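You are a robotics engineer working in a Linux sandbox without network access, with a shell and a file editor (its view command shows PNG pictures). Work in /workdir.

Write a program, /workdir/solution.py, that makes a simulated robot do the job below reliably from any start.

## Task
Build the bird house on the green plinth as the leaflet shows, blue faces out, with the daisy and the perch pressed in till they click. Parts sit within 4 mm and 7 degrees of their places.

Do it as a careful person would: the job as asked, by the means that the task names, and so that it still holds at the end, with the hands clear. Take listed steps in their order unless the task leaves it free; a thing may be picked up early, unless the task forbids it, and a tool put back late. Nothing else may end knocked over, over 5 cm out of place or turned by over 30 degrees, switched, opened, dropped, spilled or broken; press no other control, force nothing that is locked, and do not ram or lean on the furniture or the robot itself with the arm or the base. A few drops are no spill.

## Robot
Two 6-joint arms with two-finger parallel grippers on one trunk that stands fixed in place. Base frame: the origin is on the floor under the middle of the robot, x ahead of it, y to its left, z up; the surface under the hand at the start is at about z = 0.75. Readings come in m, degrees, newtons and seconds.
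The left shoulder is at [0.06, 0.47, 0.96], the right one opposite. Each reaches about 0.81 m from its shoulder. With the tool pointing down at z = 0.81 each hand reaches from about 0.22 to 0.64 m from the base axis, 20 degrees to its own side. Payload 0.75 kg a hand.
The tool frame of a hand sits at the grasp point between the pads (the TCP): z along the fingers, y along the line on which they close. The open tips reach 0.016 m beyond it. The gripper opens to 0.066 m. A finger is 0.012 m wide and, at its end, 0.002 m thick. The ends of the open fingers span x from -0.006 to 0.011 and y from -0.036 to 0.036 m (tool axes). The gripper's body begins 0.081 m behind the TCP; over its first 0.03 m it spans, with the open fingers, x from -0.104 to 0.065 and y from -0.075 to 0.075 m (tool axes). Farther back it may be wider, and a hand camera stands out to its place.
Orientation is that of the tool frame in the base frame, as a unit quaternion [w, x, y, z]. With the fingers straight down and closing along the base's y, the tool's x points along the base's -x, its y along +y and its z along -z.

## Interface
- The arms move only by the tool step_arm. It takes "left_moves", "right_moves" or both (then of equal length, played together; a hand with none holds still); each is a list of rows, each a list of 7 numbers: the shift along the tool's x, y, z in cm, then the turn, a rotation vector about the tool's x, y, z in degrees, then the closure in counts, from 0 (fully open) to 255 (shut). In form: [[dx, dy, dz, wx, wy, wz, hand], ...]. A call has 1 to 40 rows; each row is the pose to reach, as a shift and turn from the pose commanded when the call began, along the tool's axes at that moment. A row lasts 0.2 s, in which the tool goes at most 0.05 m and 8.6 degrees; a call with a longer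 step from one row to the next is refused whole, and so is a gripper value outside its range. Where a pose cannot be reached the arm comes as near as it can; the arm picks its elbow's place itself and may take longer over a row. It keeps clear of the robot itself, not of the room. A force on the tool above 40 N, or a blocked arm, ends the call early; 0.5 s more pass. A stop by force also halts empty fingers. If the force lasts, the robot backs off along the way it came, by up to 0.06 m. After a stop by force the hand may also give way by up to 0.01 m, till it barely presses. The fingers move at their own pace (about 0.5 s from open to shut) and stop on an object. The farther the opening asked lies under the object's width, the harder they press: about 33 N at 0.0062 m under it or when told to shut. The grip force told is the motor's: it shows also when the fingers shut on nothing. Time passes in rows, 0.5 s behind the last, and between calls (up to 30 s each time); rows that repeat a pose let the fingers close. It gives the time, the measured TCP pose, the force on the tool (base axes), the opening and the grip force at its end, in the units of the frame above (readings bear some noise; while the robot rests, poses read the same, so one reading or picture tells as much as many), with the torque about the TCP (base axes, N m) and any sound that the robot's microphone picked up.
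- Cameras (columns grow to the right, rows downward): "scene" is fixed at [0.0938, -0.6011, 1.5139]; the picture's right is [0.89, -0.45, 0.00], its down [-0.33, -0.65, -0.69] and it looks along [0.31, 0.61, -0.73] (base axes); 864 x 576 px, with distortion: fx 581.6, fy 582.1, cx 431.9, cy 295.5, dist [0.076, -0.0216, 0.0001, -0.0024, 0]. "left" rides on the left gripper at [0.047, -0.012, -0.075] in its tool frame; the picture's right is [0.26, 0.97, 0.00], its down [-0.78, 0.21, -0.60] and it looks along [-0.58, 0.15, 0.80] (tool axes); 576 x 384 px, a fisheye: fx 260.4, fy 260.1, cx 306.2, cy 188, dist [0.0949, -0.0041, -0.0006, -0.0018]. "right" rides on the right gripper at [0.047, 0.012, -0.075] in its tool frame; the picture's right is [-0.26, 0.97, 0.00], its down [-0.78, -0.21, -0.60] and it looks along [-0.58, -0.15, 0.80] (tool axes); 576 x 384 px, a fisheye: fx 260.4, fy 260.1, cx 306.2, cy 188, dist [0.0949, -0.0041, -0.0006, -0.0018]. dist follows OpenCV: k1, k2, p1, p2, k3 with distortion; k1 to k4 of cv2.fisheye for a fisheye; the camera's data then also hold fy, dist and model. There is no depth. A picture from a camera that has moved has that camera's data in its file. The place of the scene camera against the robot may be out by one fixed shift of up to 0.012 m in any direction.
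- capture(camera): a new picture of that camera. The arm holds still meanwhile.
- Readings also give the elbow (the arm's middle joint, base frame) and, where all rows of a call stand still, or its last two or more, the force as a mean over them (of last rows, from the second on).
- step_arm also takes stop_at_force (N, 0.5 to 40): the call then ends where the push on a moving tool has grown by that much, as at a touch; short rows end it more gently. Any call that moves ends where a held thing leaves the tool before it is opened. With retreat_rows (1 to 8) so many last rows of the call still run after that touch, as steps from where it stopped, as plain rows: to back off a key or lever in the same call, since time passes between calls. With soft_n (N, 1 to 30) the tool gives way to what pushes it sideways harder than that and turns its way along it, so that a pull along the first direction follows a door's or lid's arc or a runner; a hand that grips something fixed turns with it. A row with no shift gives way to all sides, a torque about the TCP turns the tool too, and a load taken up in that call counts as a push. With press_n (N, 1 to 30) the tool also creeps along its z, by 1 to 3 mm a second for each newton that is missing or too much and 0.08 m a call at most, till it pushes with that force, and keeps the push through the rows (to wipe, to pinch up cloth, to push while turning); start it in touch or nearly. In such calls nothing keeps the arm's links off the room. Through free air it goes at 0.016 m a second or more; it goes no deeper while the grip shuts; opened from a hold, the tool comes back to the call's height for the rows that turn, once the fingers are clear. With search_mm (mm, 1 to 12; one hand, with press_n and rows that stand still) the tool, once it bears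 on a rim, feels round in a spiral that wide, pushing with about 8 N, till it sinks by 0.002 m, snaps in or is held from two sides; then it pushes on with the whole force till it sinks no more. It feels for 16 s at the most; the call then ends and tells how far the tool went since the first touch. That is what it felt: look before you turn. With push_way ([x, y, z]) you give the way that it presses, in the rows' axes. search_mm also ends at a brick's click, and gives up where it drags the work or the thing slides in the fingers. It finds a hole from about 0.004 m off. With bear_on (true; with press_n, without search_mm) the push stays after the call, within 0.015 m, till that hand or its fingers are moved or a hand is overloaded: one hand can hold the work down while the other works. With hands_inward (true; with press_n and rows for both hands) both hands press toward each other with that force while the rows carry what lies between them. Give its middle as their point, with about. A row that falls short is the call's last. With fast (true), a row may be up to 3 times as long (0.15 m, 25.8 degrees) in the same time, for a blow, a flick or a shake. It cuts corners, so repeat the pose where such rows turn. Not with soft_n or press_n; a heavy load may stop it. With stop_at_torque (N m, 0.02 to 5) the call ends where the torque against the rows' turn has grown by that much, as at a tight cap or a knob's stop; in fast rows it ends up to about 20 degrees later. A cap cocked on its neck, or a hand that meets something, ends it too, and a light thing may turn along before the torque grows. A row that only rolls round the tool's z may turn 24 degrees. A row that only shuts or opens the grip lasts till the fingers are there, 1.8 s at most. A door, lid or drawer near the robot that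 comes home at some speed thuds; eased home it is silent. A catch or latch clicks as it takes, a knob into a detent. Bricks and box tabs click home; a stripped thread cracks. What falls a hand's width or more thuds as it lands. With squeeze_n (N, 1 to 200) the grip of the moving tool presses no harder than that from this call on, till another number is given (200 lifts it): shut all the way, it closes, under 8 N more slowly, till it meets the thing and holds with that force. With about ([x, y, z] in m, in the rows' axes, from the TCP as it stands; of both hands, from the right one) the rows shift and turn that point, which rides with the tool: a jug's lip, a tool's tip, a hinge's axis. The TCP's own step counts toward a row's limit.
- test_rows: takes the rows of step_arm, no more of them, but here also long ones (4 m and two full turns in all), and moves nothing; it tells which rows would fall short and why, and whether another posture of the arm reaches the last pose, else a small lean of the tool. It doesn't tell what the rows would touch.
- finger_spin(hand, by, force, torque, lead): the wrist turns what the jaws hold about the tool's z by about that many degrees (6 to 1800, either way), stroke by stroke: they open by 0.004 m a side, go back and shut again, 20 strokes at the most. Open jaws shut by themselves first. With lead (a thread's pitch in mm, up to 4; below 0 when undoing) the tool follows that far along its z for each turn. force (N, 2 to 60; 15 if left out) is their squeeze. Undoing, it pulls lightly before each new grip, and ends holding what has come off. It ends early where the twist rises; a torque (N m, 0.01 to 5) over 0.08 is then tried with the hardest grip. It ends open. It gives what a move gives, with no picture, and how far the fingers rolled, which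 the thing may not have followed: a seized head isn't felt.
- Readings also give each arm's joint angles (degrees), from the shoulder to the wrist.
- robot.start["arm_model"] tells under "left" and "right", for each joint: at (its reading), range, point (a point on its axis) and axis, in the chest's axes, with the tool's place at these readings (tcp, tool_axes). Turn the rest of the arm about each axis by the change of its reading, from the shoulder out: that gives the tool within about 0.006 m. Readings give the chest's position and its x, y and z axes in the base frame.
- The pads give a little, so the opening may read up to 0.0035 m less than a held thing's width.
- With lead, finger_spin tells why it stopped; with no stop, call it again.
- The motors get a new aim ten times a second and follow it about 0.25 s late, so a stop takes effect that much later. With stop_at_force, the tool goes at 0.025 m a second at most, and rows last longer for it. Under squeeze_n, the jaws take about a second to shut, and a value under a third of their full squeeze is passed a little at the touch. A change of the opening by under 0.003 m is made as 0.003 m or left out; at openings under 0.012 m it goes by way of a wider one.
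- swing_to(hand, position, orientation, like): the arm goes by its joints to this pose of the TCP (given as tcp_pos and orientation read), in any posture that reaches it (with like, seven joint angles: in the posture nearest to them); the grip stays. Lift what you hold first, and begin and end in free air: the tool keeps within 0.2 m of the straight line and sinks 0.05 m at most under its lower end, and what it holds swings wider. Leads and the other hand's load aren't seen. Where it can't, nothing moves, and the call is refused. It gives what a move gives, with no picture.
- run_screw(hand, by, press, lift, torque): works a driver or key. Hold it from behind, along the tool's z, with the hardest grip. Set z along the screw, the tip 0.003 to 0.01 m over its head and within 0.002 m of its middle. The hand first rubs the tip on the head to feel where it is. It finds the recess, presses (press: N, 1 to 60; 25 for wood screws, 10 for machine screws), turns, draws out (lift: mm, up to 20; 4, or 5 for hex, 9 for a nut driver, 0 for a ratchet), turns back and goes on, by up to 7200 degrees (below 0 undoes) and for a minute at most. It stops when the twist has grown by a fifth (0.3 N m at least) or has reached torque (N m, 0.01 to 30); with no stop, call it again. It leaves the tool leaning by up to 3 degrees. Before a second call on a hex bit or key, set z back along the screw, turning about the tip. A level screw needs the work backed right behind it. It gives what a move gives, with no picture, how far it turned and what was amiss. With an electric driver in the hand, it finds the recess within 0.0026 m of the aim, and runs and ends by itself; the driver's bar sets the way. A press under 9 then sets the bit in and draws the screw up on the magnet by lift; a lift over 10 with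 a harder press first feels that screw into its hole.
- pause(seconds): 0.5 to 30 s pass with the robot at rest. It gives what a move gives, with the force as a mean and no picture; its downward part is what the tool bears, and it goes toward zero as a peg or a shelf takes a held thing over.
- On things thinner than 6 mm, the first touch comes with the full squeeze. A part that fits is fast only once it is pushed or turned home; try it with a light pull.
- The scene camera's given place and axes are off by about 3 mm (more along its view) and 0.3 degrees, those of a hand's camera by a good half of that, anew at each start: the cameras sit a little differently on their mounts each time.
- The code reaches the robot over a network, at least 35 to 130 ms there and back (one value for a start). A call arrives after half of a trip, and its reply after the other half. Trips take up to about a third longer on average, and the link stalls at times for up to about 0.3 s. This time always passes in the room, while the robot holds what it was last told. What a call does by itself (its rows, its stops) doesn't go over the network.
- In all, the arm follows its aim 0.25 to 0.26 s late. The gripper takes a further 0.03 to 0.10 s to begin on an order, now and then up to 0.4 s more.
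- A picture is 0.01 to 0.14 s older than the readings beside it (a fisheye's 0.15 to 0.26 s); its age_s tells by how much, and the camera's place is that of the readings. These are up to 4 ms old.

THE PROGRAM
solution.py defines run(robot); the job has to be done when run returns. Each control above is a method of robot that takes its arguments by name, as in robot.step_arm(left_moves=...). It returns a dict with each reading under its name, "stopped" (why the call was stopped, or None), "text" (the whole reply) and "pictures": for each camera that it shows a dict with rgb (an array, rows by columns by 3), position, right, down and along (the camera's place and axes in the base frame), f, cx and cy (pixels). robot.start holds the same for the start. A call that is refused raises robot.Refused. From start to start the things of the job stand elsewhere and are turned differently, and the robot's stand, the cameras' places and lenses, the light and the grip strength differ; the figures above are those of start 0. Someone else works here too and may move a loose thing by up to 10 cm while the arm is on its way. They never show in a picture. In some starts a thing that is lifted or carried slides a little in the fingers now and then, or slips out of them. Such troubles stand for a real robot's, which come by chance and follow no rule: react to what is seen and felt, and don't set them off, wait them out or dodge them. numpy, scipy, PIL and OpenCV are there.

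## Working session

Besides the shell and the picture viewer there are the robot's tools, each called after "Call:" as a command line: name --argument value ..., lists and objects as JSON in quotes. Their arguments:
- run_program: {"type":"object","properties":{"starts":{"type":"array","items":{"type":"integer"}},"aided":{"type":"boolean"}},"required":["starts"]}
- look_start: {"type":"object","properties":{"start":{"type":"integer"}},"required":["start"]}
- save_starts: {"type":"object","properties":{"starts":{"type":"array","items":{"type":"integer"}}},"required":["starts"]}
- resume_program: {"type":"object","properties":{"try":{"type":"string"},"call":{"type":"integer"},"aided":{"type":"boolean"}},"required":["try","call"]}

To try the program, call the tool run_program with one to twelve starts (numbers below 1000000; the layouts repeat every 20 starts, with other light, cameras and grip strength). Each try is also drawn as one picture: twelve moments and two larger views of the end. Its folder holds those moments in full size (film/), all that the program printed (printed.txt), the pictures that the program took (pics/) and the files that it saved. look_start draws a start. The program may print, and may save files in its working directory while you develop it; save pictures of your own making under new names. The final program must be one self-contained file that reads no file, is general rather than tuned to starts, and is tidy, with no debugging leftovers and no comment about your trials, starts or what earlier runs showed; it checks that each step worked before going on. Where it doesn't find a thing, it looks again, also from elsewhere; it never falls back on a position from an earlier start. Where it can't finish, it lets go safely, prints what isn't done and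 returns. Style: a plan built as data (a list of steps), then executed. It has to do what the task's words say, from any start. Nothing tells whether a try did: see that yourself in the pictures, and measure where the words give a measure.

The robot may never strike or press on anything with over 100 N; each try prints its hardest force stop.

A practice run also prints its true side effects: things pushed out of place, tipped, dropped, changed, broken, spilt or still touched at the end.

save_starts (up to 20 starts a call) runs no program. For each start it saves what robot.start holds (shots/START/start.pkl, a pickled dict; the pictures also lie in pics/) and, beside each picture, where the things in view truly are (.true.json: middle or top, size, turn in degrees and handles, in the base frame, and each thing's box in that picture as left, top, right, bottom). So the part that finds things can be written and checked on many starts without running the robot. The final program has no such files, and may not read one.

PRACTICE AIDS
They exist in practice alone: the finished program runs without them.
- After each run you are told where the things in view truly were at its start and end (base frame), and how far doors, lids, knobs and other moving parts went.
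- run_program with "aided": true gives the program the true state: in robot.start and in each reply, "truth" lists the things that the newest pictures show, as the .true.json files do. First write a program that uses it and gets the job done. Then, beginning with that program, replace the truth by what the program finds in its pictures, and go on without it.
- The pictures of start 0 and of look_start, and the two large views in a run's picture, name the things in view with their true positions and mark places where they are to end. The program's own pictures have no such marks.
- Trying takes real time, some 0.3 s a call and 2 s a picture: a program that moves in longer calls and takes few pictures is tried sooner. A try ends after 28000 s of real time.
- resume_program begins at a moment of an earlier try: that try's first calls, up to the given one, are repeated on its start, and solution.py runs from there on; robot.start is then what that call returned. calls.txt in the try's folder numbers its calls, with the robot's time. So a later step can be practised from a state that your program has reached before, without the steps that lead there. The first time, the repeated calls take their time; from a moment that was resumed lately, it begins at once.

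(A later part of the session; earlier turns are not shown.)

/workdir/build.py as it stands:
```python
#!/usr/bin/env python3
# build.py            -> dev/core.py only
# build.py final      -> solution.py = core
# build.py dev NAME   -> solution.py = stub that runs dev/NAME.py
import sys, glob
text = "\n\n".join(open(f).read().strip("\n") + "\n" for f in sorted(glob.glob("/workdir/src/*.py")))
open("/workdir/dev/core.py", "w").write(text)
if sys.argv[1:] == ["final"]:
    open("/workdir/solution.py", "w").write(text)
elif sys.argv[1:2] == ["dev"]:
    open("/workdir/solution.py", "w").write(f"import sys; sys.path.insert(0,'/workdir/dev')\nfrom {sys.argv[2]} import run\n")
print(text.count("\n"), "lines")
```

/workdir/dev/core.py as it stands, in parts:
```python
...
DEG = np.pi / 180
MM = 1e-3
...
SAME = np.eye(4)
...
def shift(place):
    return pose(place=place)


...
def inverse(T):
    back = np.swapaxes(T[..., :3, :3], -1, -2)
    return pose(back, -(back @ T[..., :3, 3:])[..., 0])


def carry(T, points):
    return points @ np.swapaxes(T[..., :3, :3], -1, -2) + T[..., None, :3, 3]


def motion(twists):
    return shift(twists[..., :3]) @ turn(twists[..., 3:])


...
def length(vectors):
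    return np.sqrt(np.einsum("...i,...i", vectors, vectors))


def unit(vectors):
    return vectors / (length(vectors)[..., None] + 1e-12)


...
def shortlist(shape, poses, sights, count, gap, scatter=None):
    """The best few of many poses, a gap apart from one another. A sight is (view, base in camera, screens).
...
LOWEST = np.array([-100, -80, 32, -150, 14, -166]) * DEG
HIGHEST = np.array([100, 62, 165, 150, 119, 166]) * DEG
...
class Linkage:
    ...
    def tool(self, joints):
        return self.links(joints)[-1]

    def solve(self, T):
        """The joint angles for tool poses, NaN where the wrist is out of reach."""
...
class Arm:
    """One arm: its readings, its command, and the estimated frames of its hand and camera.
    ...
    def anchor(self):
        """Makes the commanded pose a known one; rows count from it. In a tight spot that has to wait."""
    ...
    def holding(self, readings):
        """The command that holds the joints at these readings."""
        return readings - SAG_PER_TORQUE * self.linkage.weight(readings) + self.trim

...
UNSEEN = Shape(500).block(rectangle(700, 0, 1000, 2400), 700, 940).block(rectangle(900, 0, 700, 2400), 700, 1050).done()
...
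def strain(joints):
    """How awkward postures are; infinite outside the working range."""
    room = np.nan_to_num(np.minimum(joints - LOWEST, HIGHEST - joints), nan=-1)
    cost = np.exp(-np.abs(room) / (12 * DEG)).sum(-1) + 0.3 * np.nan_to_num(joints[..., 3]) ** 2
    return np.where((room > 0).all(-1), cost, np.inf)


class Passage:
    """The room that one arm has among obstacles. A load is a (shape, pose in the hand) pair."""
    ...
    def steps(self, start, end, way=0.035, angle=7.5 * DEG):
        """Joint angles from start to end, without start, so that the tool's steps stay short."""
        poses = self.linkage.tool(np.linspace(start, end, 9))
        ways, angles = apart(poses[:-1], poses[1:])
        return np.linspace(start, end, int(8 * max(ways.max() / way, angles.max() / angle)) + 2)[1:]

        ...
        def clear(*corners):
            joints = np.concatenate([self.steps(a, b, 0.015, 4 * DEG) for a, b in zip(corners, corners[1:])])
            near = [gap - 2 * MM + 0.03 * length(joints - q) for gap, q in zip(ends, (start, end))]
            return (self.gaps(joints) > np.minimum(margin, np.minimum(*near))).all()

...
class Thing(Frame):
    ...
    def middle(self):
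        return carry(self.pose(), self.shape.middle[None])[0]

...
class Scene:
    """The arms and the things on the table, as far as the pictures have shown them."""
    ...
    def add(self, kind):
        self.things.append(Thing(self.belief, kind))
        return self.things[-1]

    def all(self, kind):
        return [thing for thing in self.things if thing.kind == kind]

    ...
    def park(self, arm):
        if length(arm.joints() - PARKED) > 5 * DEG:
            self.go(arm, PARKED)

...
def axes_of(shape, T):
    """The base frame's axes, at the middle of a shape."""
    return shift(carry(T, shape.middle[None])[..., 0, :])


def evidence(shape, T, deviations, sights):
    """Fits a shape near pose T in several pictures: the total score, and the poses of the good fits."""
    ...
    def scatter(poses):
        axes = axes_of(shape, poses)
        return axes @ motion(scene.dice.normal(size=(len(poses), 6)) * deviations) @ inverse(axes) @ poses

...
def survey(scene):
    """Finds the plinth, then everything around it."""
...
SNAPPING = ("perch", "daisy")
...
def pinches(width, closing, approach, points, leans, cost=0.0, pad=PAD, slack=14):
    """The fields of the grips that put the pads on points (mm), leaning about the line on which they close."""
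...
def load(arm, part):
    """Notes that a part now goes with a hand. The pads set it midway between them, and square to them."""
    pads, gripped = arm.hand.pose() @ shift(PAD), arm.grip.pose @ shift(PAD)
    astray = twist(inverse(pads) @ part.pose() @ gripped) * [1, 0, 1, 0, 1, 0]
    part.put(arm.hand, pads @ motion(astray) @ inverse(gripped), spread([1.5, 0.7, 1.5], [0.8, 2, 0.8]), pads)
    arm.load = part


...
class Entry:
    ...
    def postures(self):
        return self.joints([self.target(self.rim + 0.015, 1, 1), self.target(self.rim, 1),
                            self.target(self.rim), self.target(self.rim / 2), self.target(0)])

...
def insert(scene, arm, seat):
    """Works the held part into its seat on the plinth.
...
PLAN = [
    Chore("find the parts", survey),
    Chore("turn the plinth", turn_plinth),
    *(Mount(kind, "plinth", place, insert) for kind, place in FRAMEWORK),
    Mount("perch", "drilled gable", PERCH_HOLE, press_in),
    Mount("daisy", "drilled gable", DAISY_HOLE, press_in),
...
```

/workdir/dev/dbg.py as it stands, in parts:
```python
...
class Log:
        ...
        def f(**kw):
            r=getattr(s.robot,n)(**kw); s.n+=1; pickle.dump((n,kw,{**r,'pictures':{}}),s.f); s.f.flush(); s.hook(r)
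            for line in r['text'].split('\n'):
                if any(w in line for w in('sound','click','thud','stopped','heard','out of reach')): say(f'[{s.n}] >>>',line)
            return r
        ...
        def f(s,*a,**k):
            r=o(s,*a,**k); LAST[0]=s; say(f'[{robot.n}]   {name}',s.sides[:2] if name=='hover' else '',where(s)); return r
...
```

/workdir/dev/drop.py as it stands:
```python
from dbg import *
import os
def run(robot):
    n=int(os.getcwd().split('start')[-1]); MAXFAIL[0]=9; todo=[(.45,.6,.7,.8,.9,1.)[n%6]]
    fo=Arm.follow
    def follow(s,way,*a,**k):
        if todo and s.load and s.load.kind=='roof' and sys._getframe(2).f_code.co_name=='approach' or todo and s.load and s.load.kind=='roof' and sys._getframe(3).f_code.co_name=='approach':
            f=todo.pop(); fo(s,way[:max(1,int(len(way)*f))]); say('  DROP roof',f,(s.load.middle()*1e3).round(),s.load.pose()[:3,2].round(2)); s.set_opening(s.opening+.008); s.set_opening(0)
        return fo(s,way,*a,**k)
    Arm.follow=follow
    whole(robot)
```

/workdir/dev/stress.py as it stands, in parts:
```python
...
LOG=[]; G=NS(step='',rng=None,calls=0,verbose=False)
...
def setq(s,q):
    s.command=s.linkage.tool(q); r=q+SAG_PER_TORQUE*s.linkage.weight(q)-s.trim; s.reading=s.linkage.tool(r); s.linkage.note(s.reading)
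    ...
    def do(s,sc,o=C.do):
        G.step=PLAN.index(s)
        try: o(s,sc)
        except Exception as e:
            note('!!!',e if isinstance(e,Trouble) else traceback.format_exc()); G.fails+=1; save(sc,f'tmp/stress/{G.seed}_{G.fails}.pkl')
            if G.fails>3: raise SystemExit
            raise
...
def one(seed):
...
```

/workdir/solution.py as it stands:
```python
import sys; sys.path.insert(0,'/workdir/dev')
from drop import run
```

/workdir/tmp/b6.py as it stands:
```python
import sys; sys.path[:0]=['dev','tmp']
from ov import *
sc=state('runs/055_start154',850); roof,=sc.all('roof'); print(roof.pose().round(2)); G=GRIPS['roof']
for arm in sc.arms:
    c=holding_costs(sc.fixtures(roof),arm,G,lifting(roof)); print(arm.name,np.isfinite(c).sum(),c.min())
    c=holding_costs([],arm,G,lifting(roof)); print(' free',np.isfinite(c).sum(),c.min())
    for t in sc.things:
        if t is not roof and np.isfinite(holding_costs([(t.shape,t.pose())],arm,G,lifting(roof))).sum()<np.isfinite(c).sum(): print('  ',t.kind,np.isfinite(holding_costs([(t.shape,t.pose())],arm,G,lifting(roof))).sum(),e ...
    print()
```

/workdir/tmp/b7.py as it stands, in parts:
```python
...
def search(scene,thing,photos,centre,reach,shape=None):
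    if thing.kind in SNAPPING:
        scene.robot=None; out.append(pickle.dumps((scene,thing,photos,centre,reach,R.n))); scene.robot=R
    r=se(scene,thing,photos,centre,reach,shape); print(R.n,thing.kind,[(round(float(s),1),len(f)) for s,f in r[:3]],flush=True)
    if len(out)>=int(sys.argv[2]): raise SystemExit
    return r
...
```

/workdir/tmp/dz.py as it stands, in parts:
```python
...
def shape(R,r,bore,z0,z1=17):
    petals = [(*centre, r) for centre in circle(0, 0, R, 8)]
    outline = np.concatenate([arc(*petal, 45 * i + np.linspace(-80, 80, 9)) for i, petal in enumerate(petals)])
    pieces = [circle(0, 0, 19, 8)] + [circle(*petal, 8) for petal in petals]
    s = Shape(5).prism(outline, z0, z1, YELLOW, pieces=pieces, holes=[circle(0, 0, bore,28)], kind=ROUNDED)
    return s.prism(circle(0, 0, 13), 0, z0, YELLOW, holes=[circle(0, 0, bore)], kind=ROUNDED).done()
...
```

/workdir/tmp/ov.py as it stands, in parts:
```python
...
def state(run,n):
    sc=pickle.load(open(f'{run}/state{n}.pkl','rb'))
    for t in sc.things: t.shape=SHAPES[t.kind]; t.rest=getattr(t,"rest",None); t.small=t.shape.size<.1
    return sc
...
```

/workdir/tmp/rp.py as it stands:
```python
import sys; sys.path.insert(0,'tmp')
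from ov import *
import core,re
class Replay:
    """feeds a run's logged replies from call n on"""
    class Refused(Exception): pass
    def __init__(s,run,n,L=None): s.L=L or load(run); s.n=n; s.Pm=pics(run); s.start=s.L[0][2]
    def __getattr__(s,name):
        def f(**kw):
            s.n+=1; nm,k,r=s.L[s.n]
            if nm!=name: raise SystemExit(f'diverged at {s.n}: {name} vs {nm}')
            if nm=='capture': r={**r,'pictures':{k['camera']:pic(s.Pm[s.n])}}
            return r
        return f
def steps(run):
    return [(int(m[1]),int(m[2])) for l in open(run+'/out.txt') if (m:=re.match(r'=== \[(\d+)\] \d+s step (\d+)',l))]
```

View /workdir/tmp/a.jpg

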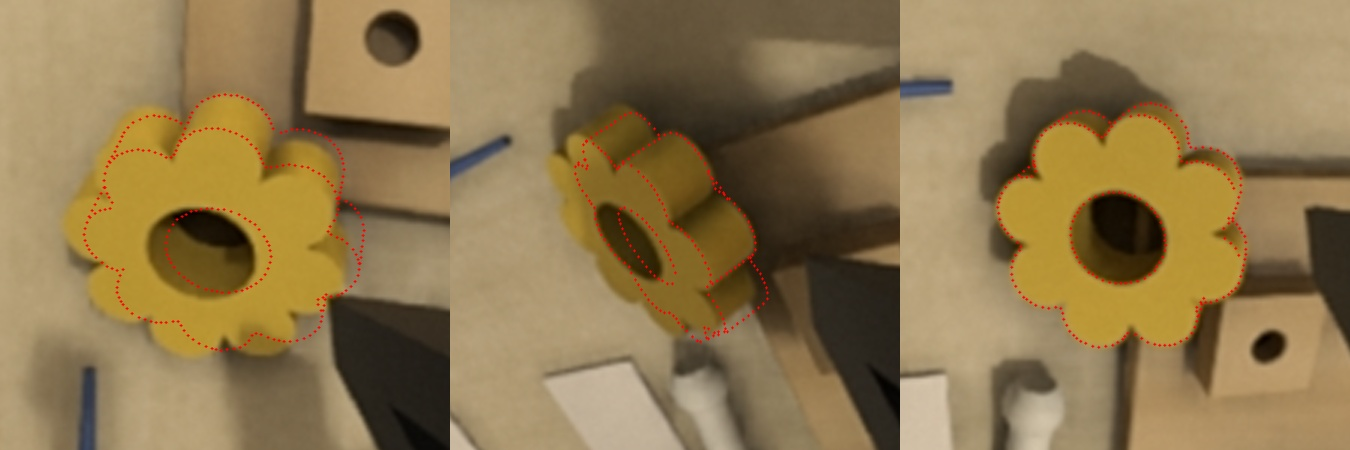

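```bash
cd /workdir; cat > tmp/e.py <<'EOF'
import sys; sys.path.insert(0,'tmp'); from ed import sub
sub('72','''    def scatter(poses):
        axes = axes_of(shape, poses)
        return axes @ motion(scene.dice.normal(size=(len(poses), 6)) * deviations) @ inverse(axes) @ poses

    count = 24 if thing.small else 8
    guesses = [*shortlist(shape, poses, sights, count, 0.012 + 0.03 * shape.size, scatter)]
''','''    def scatter(poses, times=1):
        axes = axes_of(shape, poses)
        return axes @ motion(scene.dice.normal(size=(len(poses), 6)) * deviations * times) @ inverse(axes) @ poses

    def weigh(T):
        score, fits = evidence(shape, T, deviations, sights)
        again = evidence(shape, fits[0], deviations, sights) if 0 < len(fits) < len(sights) else (score, fits)
        return again if again[0] > score else (score, fits)

    poses = np.r_[poses, scatter(np.repeat(poses, 15000 // len(poses) + 1, 0)[:15000], 2)] if len(poses) < 15000 else poses
    guesses = [*shortlist(shape, poses, sights, 24 if thing.small else 8, 0.012 + 0.03 * shape.size, scatter)]
''')
sub('72','''sorted((evidence(shape, T, deviations, sights) for T in guesses), key''','''sorted(map(weigh, guesses), key''')
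sub('72','''        for score, fits, middle in [find for find in finds if all(length(find[2] - place) > 0.02 for place in refuted)][:2]:
''','''        for score, fits, middle in [find for find in finds if sum(length(find[2] - place) < 0.02 for place in refuted) < 2][:2]:
''')
sub('72','''                refuted.append(middle)
''','''                refuted += [middle] * (2 if score < 5 else 1)
''')
sub('72','heights, tops = np.arange(1, 40, 2) * MM,','heights, tops = np.r_[1:40:2, 42:100:5] * MM,')
sub('74','''    scene.things, scene.unseen = [], [(UNSEEN, SAME)]
    plinth, (left, right), photos = scene.add("plinth"), scene.arms, {}
    for arm in scene.arms:
        arm.anchor()
''','''    for arm in scene.arms:
        arm.anchor()
    for arm in scene.arms:
        scene.park(arm)
    scene.things, scene.unseen = [], [(UNSEEN, SAME)]
    plinth, (left, right), photos = scene.add("plinth"), scene.arms, {}
''')
sub('65','''            line = self.linkage.solve(shift(np.outer(np.arange(9) * 0.008, direction)) @ T)
            gaps = self.gaps(line)
            gaps[~np.logical_and.accumulate(gaps > gaps[0] - MM)] = -np.inf
''','''            line = self.linkage.solve(shift(np.outer(np.arange(20) * 0.008, direction)) @ T)
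            gaps, overrun = self.gaps(line), np.maximum(LOWEST - line, line - HIGHEST).max(1)
            gaps[~np.logical_and.accumulate((gaps > gaps[0] - MM) & (overrun < 8 * DEG))] = -np.inf
''')
sub('65','''        def corners():
            yield start, end
''','''        def over(rise):
            tools = self.linkage.tool(np.array([start, end]))
            tools[:, 2, 3] = np.maximum(tools[:, 2, 3], tools[:, 2, 3].min() + rise)
            return start, *self.linkage.solve(tools), end

        def corners():
            yield start, end
            for rise in np.arange(0.03, 0.3, 0.03) if self.load else ():
                if np.isfinite(strain(np.array(over(rise + 0.015)[1:3]))).all() and clear(*over(rise)):
                    yield over(rise + 0.015)
''')
sub('65','''        """A clear way in joint space, straight or by way of one or two other postures."""''','''        """A clear way in joint space, straight or by way of one or two other postures. A load is kept low."""''')
sub('76','''            + pinches(5, unit(X + Z), unit(Z - X), [(62, y, 16.5) for y in (0, 30, -30)], range(-60, 61, 20), 4)
            + [grip for end in (1, -1) for grip in pinches(5, unit(X + Z), -end * Y, [(45, end * 54, 33.5)], range(-60, 61, 20), 8)],
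''','''            + [grip for x, y, cost in ((64, 0, 4), (64, 30, 5), (64, -30, 5), (64, 58, 8), (64, -58, 8), (45, 56, 8), (45, -56, 8))
               for grip in pinches(5, unit(X + Z), unit(Z - X), [(x, y, 78.5 - x)], range(-135, 136, 15), cost)],
''')
EOF
python3 tmp/e.py; ./build.py; export OMP_NUM_THREADS=1; python3 tmp/b6.py; cat > tmp/b8.py <<'EOF'
import sys; sys.path[:0]=['dev','tmp']
from ov import *
for blob in pickle.load(open('tmp/srch_055_start150.pkl','rb')):
  scene,thing,photos,centre,reach,n=pickle.loads(blob)
  for k in range(3):
    t0=time.time(); r=search(scene,thing,photos,centre,reach); print([(round(s,1),len(f),f[0][:3,2].round(2)) for s,f in r[:2]],round(time.time()-t0,1))
EOF
python3 tmp/b8.py
```

```text
2535 lines
[[-0.83  0.41  0.37  0.51]
 [ 0.38  0.91 -0.17 -0.06]
 [-0.4   0.   -0.92  0.84]
 [ 0.    0.    0.    1.  ]]
left 1 19.272509481250133
 free 41 1.7720311102715078
   plinth 11;   left board 34;   post 20;   post 33;   post 11;   post 18;   wall 12;   wall 10;   drilled gable 23;   plain gable 10;   daisy 22;   perch 38;
right 0 inf
 free 73 0.6865322553157295
   plinth 41;   post 68;   post 57;   post 62;   post 53;   wall 53;   wall 54;   drilled gable 53;   plain gable 61;   right board 53;   fence 57;   fence 68;   leaflet 29;   daisy 53;   perch 62;
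[(np.float64(25.8), 5, array([ 0.  , -0.46,  0.89]))] 8.0
[(np.float64(25.2), 5, array([ 0.01, -0.47,  0.88]))] 7.5
[(np.float64(25.4), 5, array([-0.  , -0.46,  0.89]))] 7.8
[(np.float64(25.0), 3, array([ 0.  , -0.46,  0.89]))] 3.2
[(np.float64(24.9), 3, array([ 0.  , -0.46,  0.89]))] 2.9
[(np.float64(24.5), 3, array([-0.  , -0.46,  0.89]))] 2.9
```

```bash
cd /workdir; cat > tmp/e.py <<'EOF'
import sys; sys.path.insert(0,'tmp'); from ed import sub
sub('72','''    poses = np.r_[poses, scatter(np.repeat(poses, 15000 // len(poses) + 1, 0)[:15000], 2)] if len(poses) < 15000 else poses
''','''    poses = np.r_[poses, scatter(np.repeat(poses, 15000 // len(poses), 0), 2)]
''')
EOF
python3 tmp/e.py; ./build.py; rm tmp/srch_055*; cat tmp/src_1430/*.py > tmp/old1430.py; cat > tmp/b9.py <<'EOF'
import sys; sys.path[:0]=['dev','tmp']
from rp import *
import old1430 as old, core
se=old.search
for name in sys.argv[1:]:
    run='runs/'+name; R=Replay(run,0); sc=old.Scene(R); out=[]
    def search(scene,thing,photos,centre,reach,shape=None):
        r=se(scene,thing,photos,centre,reach,shape)
        if thing.kind in SNAPPING:
            d=scene.dice; scene.dice=np.random.default_rng(1)
            for t in scene.things: t.small=t.shape.size<.1
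            r2=core.search(scene,thing,photos,centre,reach,shape); scene.dice=d
            f=lambda r:' '.join(f'{s:.0f}/{len(f)}@{(carry(f[0],thing.shape.middle[None])[0]*1e3).astype(int)[:2]}' for s,f in r[:2] if s>1)
            out.append(f'   {thing.kind} {reach}: {f(r)} => {f(r2)}')
        return r
    old.search=search
    try: old.survey(sc)
    except BaseException as e: out.append(repr(e))
    print(name,*out,sep='\n',flush=True)
EOF
export OMP_NUM_THREADS=1; (timeout 560 python3 tmp/b9.py 053_start124 053_start128 055_start145 055_start146 049_start80 > tmp/o1 2>&1 &  timeout 560 python3 tmp/b9.py 053_start139 055_start147 055_start143 053_start135 048_start62 > tmp/o2 2>&1; wait); cat tmp/o1 tmp/o2
```

```text
2535 lines
053_start124
   daisy 0.2: 26/6@[ 301 -435] => 27/6@[ 302 -436]
   daisy 0.015: 19/3@[ 301 -436] => 20/3@[ 301 -436]
   perch 0.22: 13/5@[ 468 -555] 6/1@[ 344 -596] => 14/5@[ 467 -554] 7/3@[ 340 -595]
   perch 0.015: 13/3@[ 467 -556] => 13/3@[ 467 -556]
053_start128
   daisy 0.2: 25/5@[ 284 -329] => 26/5@[ 285 -331]
   daisy 0.015: 22/3@[ 284 -330] => 23/3@[ 284 -330]
   perch 0.22: 13/5@[ 289 -399] 6/4@[ 239 -503] => 14/5@[ 289 -398] 7/4@[ 239 -498]
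   perch 0.015: 13/3@[ 289 -398] => 13/3@[ 289 -398] 3/2@[ 293 -409]
055_start145
   daisy 0.2: 14/3@[ 347 -290] => 15/3@[ 346 -290]
   daisy 0.015: 24/3@[ 347 -289] => 24/3@[ 347 -290]
   perch 0.22: 12/3@[ 397 -388] 4/3@[ 502 -465] => 13/3@[ 398 -387] 4/1@[ 402 -439]
SystemExit('diverged at 64: pause vs step_arm')
055_start146
   daisy 0.2: 23/5@[ 398 -381] => 24/5@[ 398 -383]
SystemExit('diverged at 56: step_arm vs pause')
049_start80
   daisy 0.2: 27/6@[ 364 -288] => 26/5@[ 365 -288]
   daisy 0.015: 23/3@[ 364 -288] => 23/3@[ 364 -288]
   perch 0.22: 11/3@[ 347 -376] 7/2@[ 555 -356] => 12/3@[ 344 -376] 9/2@[ 556 -322]
   perch 0.015: 16/3@[ 349 -376] => 15/3@[ 349 -376]
053_start139
   daisy 0.2: 17/4@[ 285 -215] => 18/4@[ 284 -216]
   daisy 0.015: 22/3@[ 284 -215] => 22/3@[ 284 -215]
   perch 0.22: 5/1@[ 317 -398] 5/1@[ 344 -389] => 6/1@[ 314 -396] 5/2@[ 335 -407]
   perch 0.015:  => 
   perch 0.015:  => 
   perch 0.22: 4/2@[ 510 -221] 3/1@[ 491 -362] => 4/2@[ 505 -239] 2/1@[ 491 -362]
   perch 0.015:  => 2/1@[ 513 -211]
   perch 0.015: 3/1@[ 484 -366] 1/1@[ 508 -341] => 4/2@[ 498 -366] 2/1@[ 472 -367]
   perch 0.22: 5/1@[ 344 -385] 3/1@[ 472 -364] => 4/2@[ 349 -387] 3/2@[ 471 -370]
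   perch 0.22: 6/2@[ 266 -295] => 7/2@[ 267 -292] 2/1@[ 337 -399]
   perch 0.015: 13/3@[ 267 -295] => 13/3@[ 267 -295]
055_start147
   daisy 0.2: 20/4@[ 349 -274] => 21/4@[ 348 -274]
   daisy 0.015: 23/3@[ 347 -275] => 24/3@[ 347 -275]
   perch 0.22: 16/5@[ 505 -284] 4/3@[ 535 -279] => 16/5@[ 505 -285] 3/1@[ 529 -256]
   perch 0.015: 14/3@[ 506 -285] => 15/3@[ 505 -285]
SystemExit('diverged at 68: step_arm vs pause')
055_start143
   daisy 0.2: 21/5@[ 436 -305] => 22/5@[ 437 -305]
   daisy 0.015: 23/3@[ 436 -304] => 23/3@[ 436 -304]
   perch 0.22: 6/4@[ 538 -476] 5/2@[ 538 -518] => 6/5@[ 538 -488] 6/5@[ 543 -462]
SystemExit('diverged at 63: pause vs step_arm')
053_start135
   daisy 0.2: 19/4@[ 288 -279] => 19/4@[ 289 -278]
   daisy 0.015: 21/3@[ 288 -279] => 21/3@[ 288 -279]
   perch 0.22: 7/3@[ 349 -460] 7/2@[ 296 -346] => 8/2@[ 296 -346] 7/2@[ 348 -437]
   perch 0.015:  => 
   perch 0.015: 12/3@[ 297 -347] => 12/3@[ 297 -347] 3/3@[ 300 -359]
048_start62
   daisy 0.2: 26/5@[ 352 -288] => 27/5@[ 350 -290]
   daisy 0.015: 22/3@[ 353 -289] => 22/3@[ 353 -289]
   perch 0.22: 12/4@[ 536 -394] 5/1@[ 392 -439] => 13/4@[ 536 -392] 5/1@[ 404 -439]
SystemExit('diverged at 60: step_arm vs pause')
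```

```bash
cd /workdir; cat > tmp/b3.py <<'EOF'
import sys; sys.path[:0]=['dev','tmp']
from stress import *
s0=Arm.send; H={}
def send2(s,aims,**o):
    if s.load: H[G.step]=max(H.get(G.step,0),round(carry(s.linkage.tool(np.array(aims))@s.load.local,s.load.shape.middle[None])[...,2].max()*100))
    s0(s,aims,**o)
Arm.send=send2
for k in sys.argv[1:]: H.clear(); one(int(k)); print('   ',H)
EOF
export OMP_NUM_THREADS=1; python3 tmp/b3.py 45 46 47 > tmp/o1 & python3 tmp/b3.py 50 54 59 > tmp/o2; wait; cat tmp/o1 tmp/o2
```

```text
45 L5 perch moved -28,-84 (0.366 +0.062 -19) ok 66s
    {1: 80, 2: 91, 3: 91, 4: 100, 5: 100, 6: 96, 7: 99, 8: 102, 9: 108, 10: 103, 11: 92, 12: 117, 13: 101, 14: 107}
46 L6 plinth moved -73,-34 (0.405 -0.027 -9) ok 72s
    {1: 78, 2: 100, 3: 92, 4: 100, 5: 98, 6: 99, 7: 103, 8: 105, 9: 107, 10: 94, 11: 98, 12: 103, 13: 105, 14: 127}
47 L7 left board moved -35,-17 (0.365 +0.061 -16) pe> pe> ok 74s 
      10:HIT right right board -4 send2<pinch<pinch_
    {1: 85, 2: 91, 3: 91, 4: 100, 5: 100, 6: 96, 7: 106, 8: 102, 9: 105, 10: 104, 11: 93, 12: 113, 13: 100, 14: 105}
50 L10  (0.371 +0.050 -17) ok 64s 
      10:HIT right table -4 send2<pinch<pinch_
    {1: 79, 2: 91, 3: 91, 4: 100, 5: 100, 6: 96, 7: 101, 8: 102, 9: 108, 10: 94, 11: 108, 12: 97, 13: 108, 14: 105}
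54 L14  (0.389 -0.040 -18) pe> pe> ok 75s
    {1: 78, 2: 91, 3: 100, 4: 100, 5: 102, 6: 98, 7: 102, 8: 102, 9: 105, 10: 110, 11: 100, 12: 94, 13: 99, 14: 123}
59 L19 perch moved 55,24 (0.416 +0.140 -47) ok 61s 
      10:HIT right right board -4 send2<pinch<pinch_
    {1: 83, 2: 91, 3: 100, 4: 100, 5: 100, 6: 96, 7: 103, 8: 102, 9: 107, 10: 105, 11: 102, 12: 102, 13: 99, 14: 117}
```

```bash
cd /workdir; cat > tmp/b5.py <<'EOF'
import sys; sys.path[:0]=['dev','tmp']
from stress import *
dr=Passage.direct_route
def direct(s,start,end,dice,margin):
    w=dr(s,start,end,dice,margin)
    if s.load and w is not None:
        z=s.linkage.tool(w)[:,2,3]; print((start/DEG).round(),(end/DEG).round(),'z',z[[0,-1]].round(2),z.max().round(2),'ends',(s.gaps(np.array([start,end]))*1e3).round())
        if z.max()>max(z[[0,-1]])+.1:
          for rise in (.12,.15,.18,.21,.24):
            tools=s.linkage.tool(np.array([start,end])); tools[:,2,3]=np.maximum(tools[:,2,3],tools[:,2,3].min()+rise); a,b=s.linkage.solve(tools)
            print('  ',rise,strain(np.array([a,b])).round(1),*[(s.gaps(s.steps(p,q,.03,8*DEG))*1e3).astype(int) for p,q in((start,a),(a,b),(b,end))])
    return w
Passage.direct_route=direct
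for run,n in (('055_start146',767),('055_start154',805),('055_start145',745)):
    sc=state('runs/'+run,n); G.held={}; G.rng=np.random.default_rng(0); G.sig=[]; LOG.clear(); G.fails=0; G.seed=999
    for a in sc.arms: a.hand.local=SAME; a.trim=np.zeros(6); setq(a,a.holding(a.linkage.read))
    PLAN[14].do(sc)
EOF
OMP_NUM_THREADS=1 python3 tmp/b5.py
```

```text
[ 27.  21.  96. -10.  50.  36.] [ 51.  39.  46.   7.  82. -30.] z [0.91 0.98] 1.28 ends [27. 12.]
   0.12 [0.1 0.8] [30 30 30 30 30] [30 30 30 30 18  4 -3  0 -4 12 29] [12]
   0.15 [0.1 inf] [30 30 30 30 30 30] [30 30 30 30 30 24 12 10 10 17 30 30] [30 12]
numpy/linalg/_linalg.py:2431: RuntimeWarning: invalid value encountered in det
  r = _umath_linalg.det(a, signature=signature)
Traceback (most recent call last):
  File "/workdir/tmp/b5.py", line 17, in <module>
    PLAN[14].do(sc)
    ~~~~~~~~~~~^^^^
  File "/workdir/dev/stress.py", line 77, in do
    try: o(s,sc)
         ~^^^^^^
  File "/workdir/dev/core.py", line 2489, in do
    self.fitting(scene, way.arm, seat)
    ~~~~~~~~~~~~^^^^^^^^^^^^^^^^^^^^^^
  File "/workdir/dev/core.py", line 2198, in insert
    approach(scene, entries(scene, arm, seat)[0])
    ~~~~~~~~^^^^^^^^^^^^^^^^^^^^^^^^^^^^^^^^^^^^^
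  File "/workdir/dev/core.py", line 2171, in approach
    scene.go(entry.arm, entry.joints([entry.target(entry.rim + 0.02, 1, 1)])[0])
    ~~~~~~~~^^^^^^^^^^^^^^^^^^^^^^^^^^^^^^^^^^^^^^^^^^^^^^^^^^^^^^^^^^^^^^^^^^^^
  File "/workdir/dev/core.py", line 1224, in go
    way = self.passage(arm).route(arm.joints(), joints, self.dice)
  File "/workdir/dev/core.py", line 1040, in route
    if (way := self.direct_route(start, end, dice, 0.018)) is not None:
               ~~~~~~~~~~~~~~~~~^^^^^^^^^^^^^^^^^^^^^^^^^
  File "/workdir/tmp/b5.py", line 11, in direct
    print('  ',rise,strain(np.array([a,b])).round(1),*[(s.gaps(s.steps(p,q,.03,8*DEG))*1e3).astype(int) for p,q in((start,a),(a,b),(b,end))])
                                                               ~~~~~~~^^^^^^^^^^^^^^^
  File "/workdir/dev/core.py", line 1023, in steps
    ways, angles = apart(poses[:-1], poses[1:])
                   ~~~~~^^^^^^^^^^^^^^^^^^^^^^^
  File "/workdir/dev/core.py", line 99, in apart
    step = twist(shift(-np.asarray(point)) @ inverse(A) @ B @ shift(point))
  File "/workdir/dev/core.py", line 79, in twist
    vector = Rotation.from_matrix(T[..., :3, :3].reshape(-1, 3, 3)).as_rotvec()
             ~~~~~~~~~~~~~~~~~~~~^^^^^^^^^^^^^^^^^^^^^^^^^^^^^^^^^^
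  File "scipy/spatial/transform/_rotation.pyx", line 1159, in scipy.spatial.transform._rotation.Rotation.from_matrix
numpy.linalg.LinAlgError: SVD did not converge
```

```bash
cd /workdir; cat > tmp/e.py <<'EOF'
import sys; sys.path.insert(0,'tmp'); from ed import sub
sub('65','''            tools = self.linkage.tool(np.array([start, end]))
            tools[:, 2, 3] = np.maximum(tools[:, 2, 3], tools[:, 2, 3].min() + rise)
            return start, *self.linkage.solve(tools), end
''','''            places = self.linkage.tool(np.array([start, end]))[:, :3, 3] - self.linkage.shoulder
            lifts = (places[:, 2].min() + rise - places[:, 2]).clip(0) / length(places[:, :2])
            return start, *([start, end] - np.outer(lifts, np.eye(6)[1])), end
''')
sub('65','''                if np.isfinite(strain(np.array(over(rise + 0.015)[1:3]))).all() and clear(*over(rise)):
''','''                if clear(*over(rise)):
''')
EOF
python3 tmp/e.py; ./build.py; export OMP_NUM_THREADS=1; python3 tmp/b3.py 45 46 47 > tmp/o1 & python3 tmp/b3.py 50 54 59 > tmp/o2; wait; cat tmp/o1 tmp/o2
```

```text
2535 lines
45 L5 perch moved -28,-84 (0.366 +0.062 -19) ok 71s
    {1: 80, 2: 91, 3: 90, 4: 97, 5: 100, 6: 95, 7: 98, 8: 102, 9: 107, 10: 107, 11: 90, 12: 95, 13: 98, 14: 105}
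46 L6 plinth moved -73,-34 (0.405 -0.027 -9) ok 78s
    {1: 78, 2: 100, 3: 92, 4: 100, 5: 95, 6: 100, 7: 105, 8: 104, 9: 107, 10: 87, 11: 87, 12: 102, 13: 103, 14: 105}
47 L7 left board moved -35,-17 (0.365 +0.061 -16) pe> pe> ok 82s 
      10:HIT right right board -4 send2<pinch<pinch_
    {1: 85, 2: 91, 3: 91, 4: 100, 5: 101, 6: 95, 7: 105, 8: 99, 9: 103, 10: 110, 11: 90, 12: 105, 13: 104, 14: 105}
50 L10  (0.371 +0.050 -17) ok 73s 
      10:HIT right table -4 send2<pinch<pinch_
    {1: 79, 2: 91, 3: 91, 4: 100, 5: 100, 6: 97, 7: 101, 8: 99, 9: 108, 10: 95, 11: 107, 12: 105, 13: 110, 14: 105}
54 L14  (0.389 -0.040 -18) pe> pe> ok 86s
    {1: 78, 2: 91, 3: 100, 4: 100, 5: 100, 6: 99, 7: 100, 8: 102, 9: 106, 10: 103, 11: 105, 12: 93, 13: 95, 14: 107}
59 L19 perch moved 55,24 (0.416 +0.140 -47) ok 69s 
      10:HIT right right board -4 send2<pinch<pinch_
    {1: 83, 2: 91, 3: 100, 4: 100, 5: 101, 6: 96, 7: 101, 8: 102, 9: 106, 10: 113, 11: 98, 12: 101, 13: 99, 14: 105}
```

```bash
cd /workdir && ls && wc -l src/* && ls runs | tail -5
```

```text
build.py
dev
go.sh
out.sh
pics
runs
shots
solution.py
src
start0
tmp
    38 src/00_head.py
    73 src/10_geometry.py
   258 src/20_shapes.py
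   243 src/30_vision.py
    75 src/40_belief.py
   110 src/50_linkage.py
   149 src/60_arm.py
   128 src/65_planning.py
   262 src/70_scene.py
   143 src/72_search.py
    80 src/74_survey.py
   222 src/76_grips.py
    90 src/78_handling.py
    95 src/79_plinth.py
   234 src/80_fitting.py
    88 src/82_pressing.py
    91 src/85_recovery.py
   122 src/90_plan.py
  2501 total
055_start145
055_start146
055_start147
055_start150
055_start154
```

```bash
cd /workdir && cp -r src tmp/src_1620 && ./build.py final && wc -l solution.py && python -c "import ast;ast.parse(open('solution.py').read())" && grep -n "open(\|pickle\|dbg" solution.py | head
```

```text
2535 lines
2535 solution.py
```

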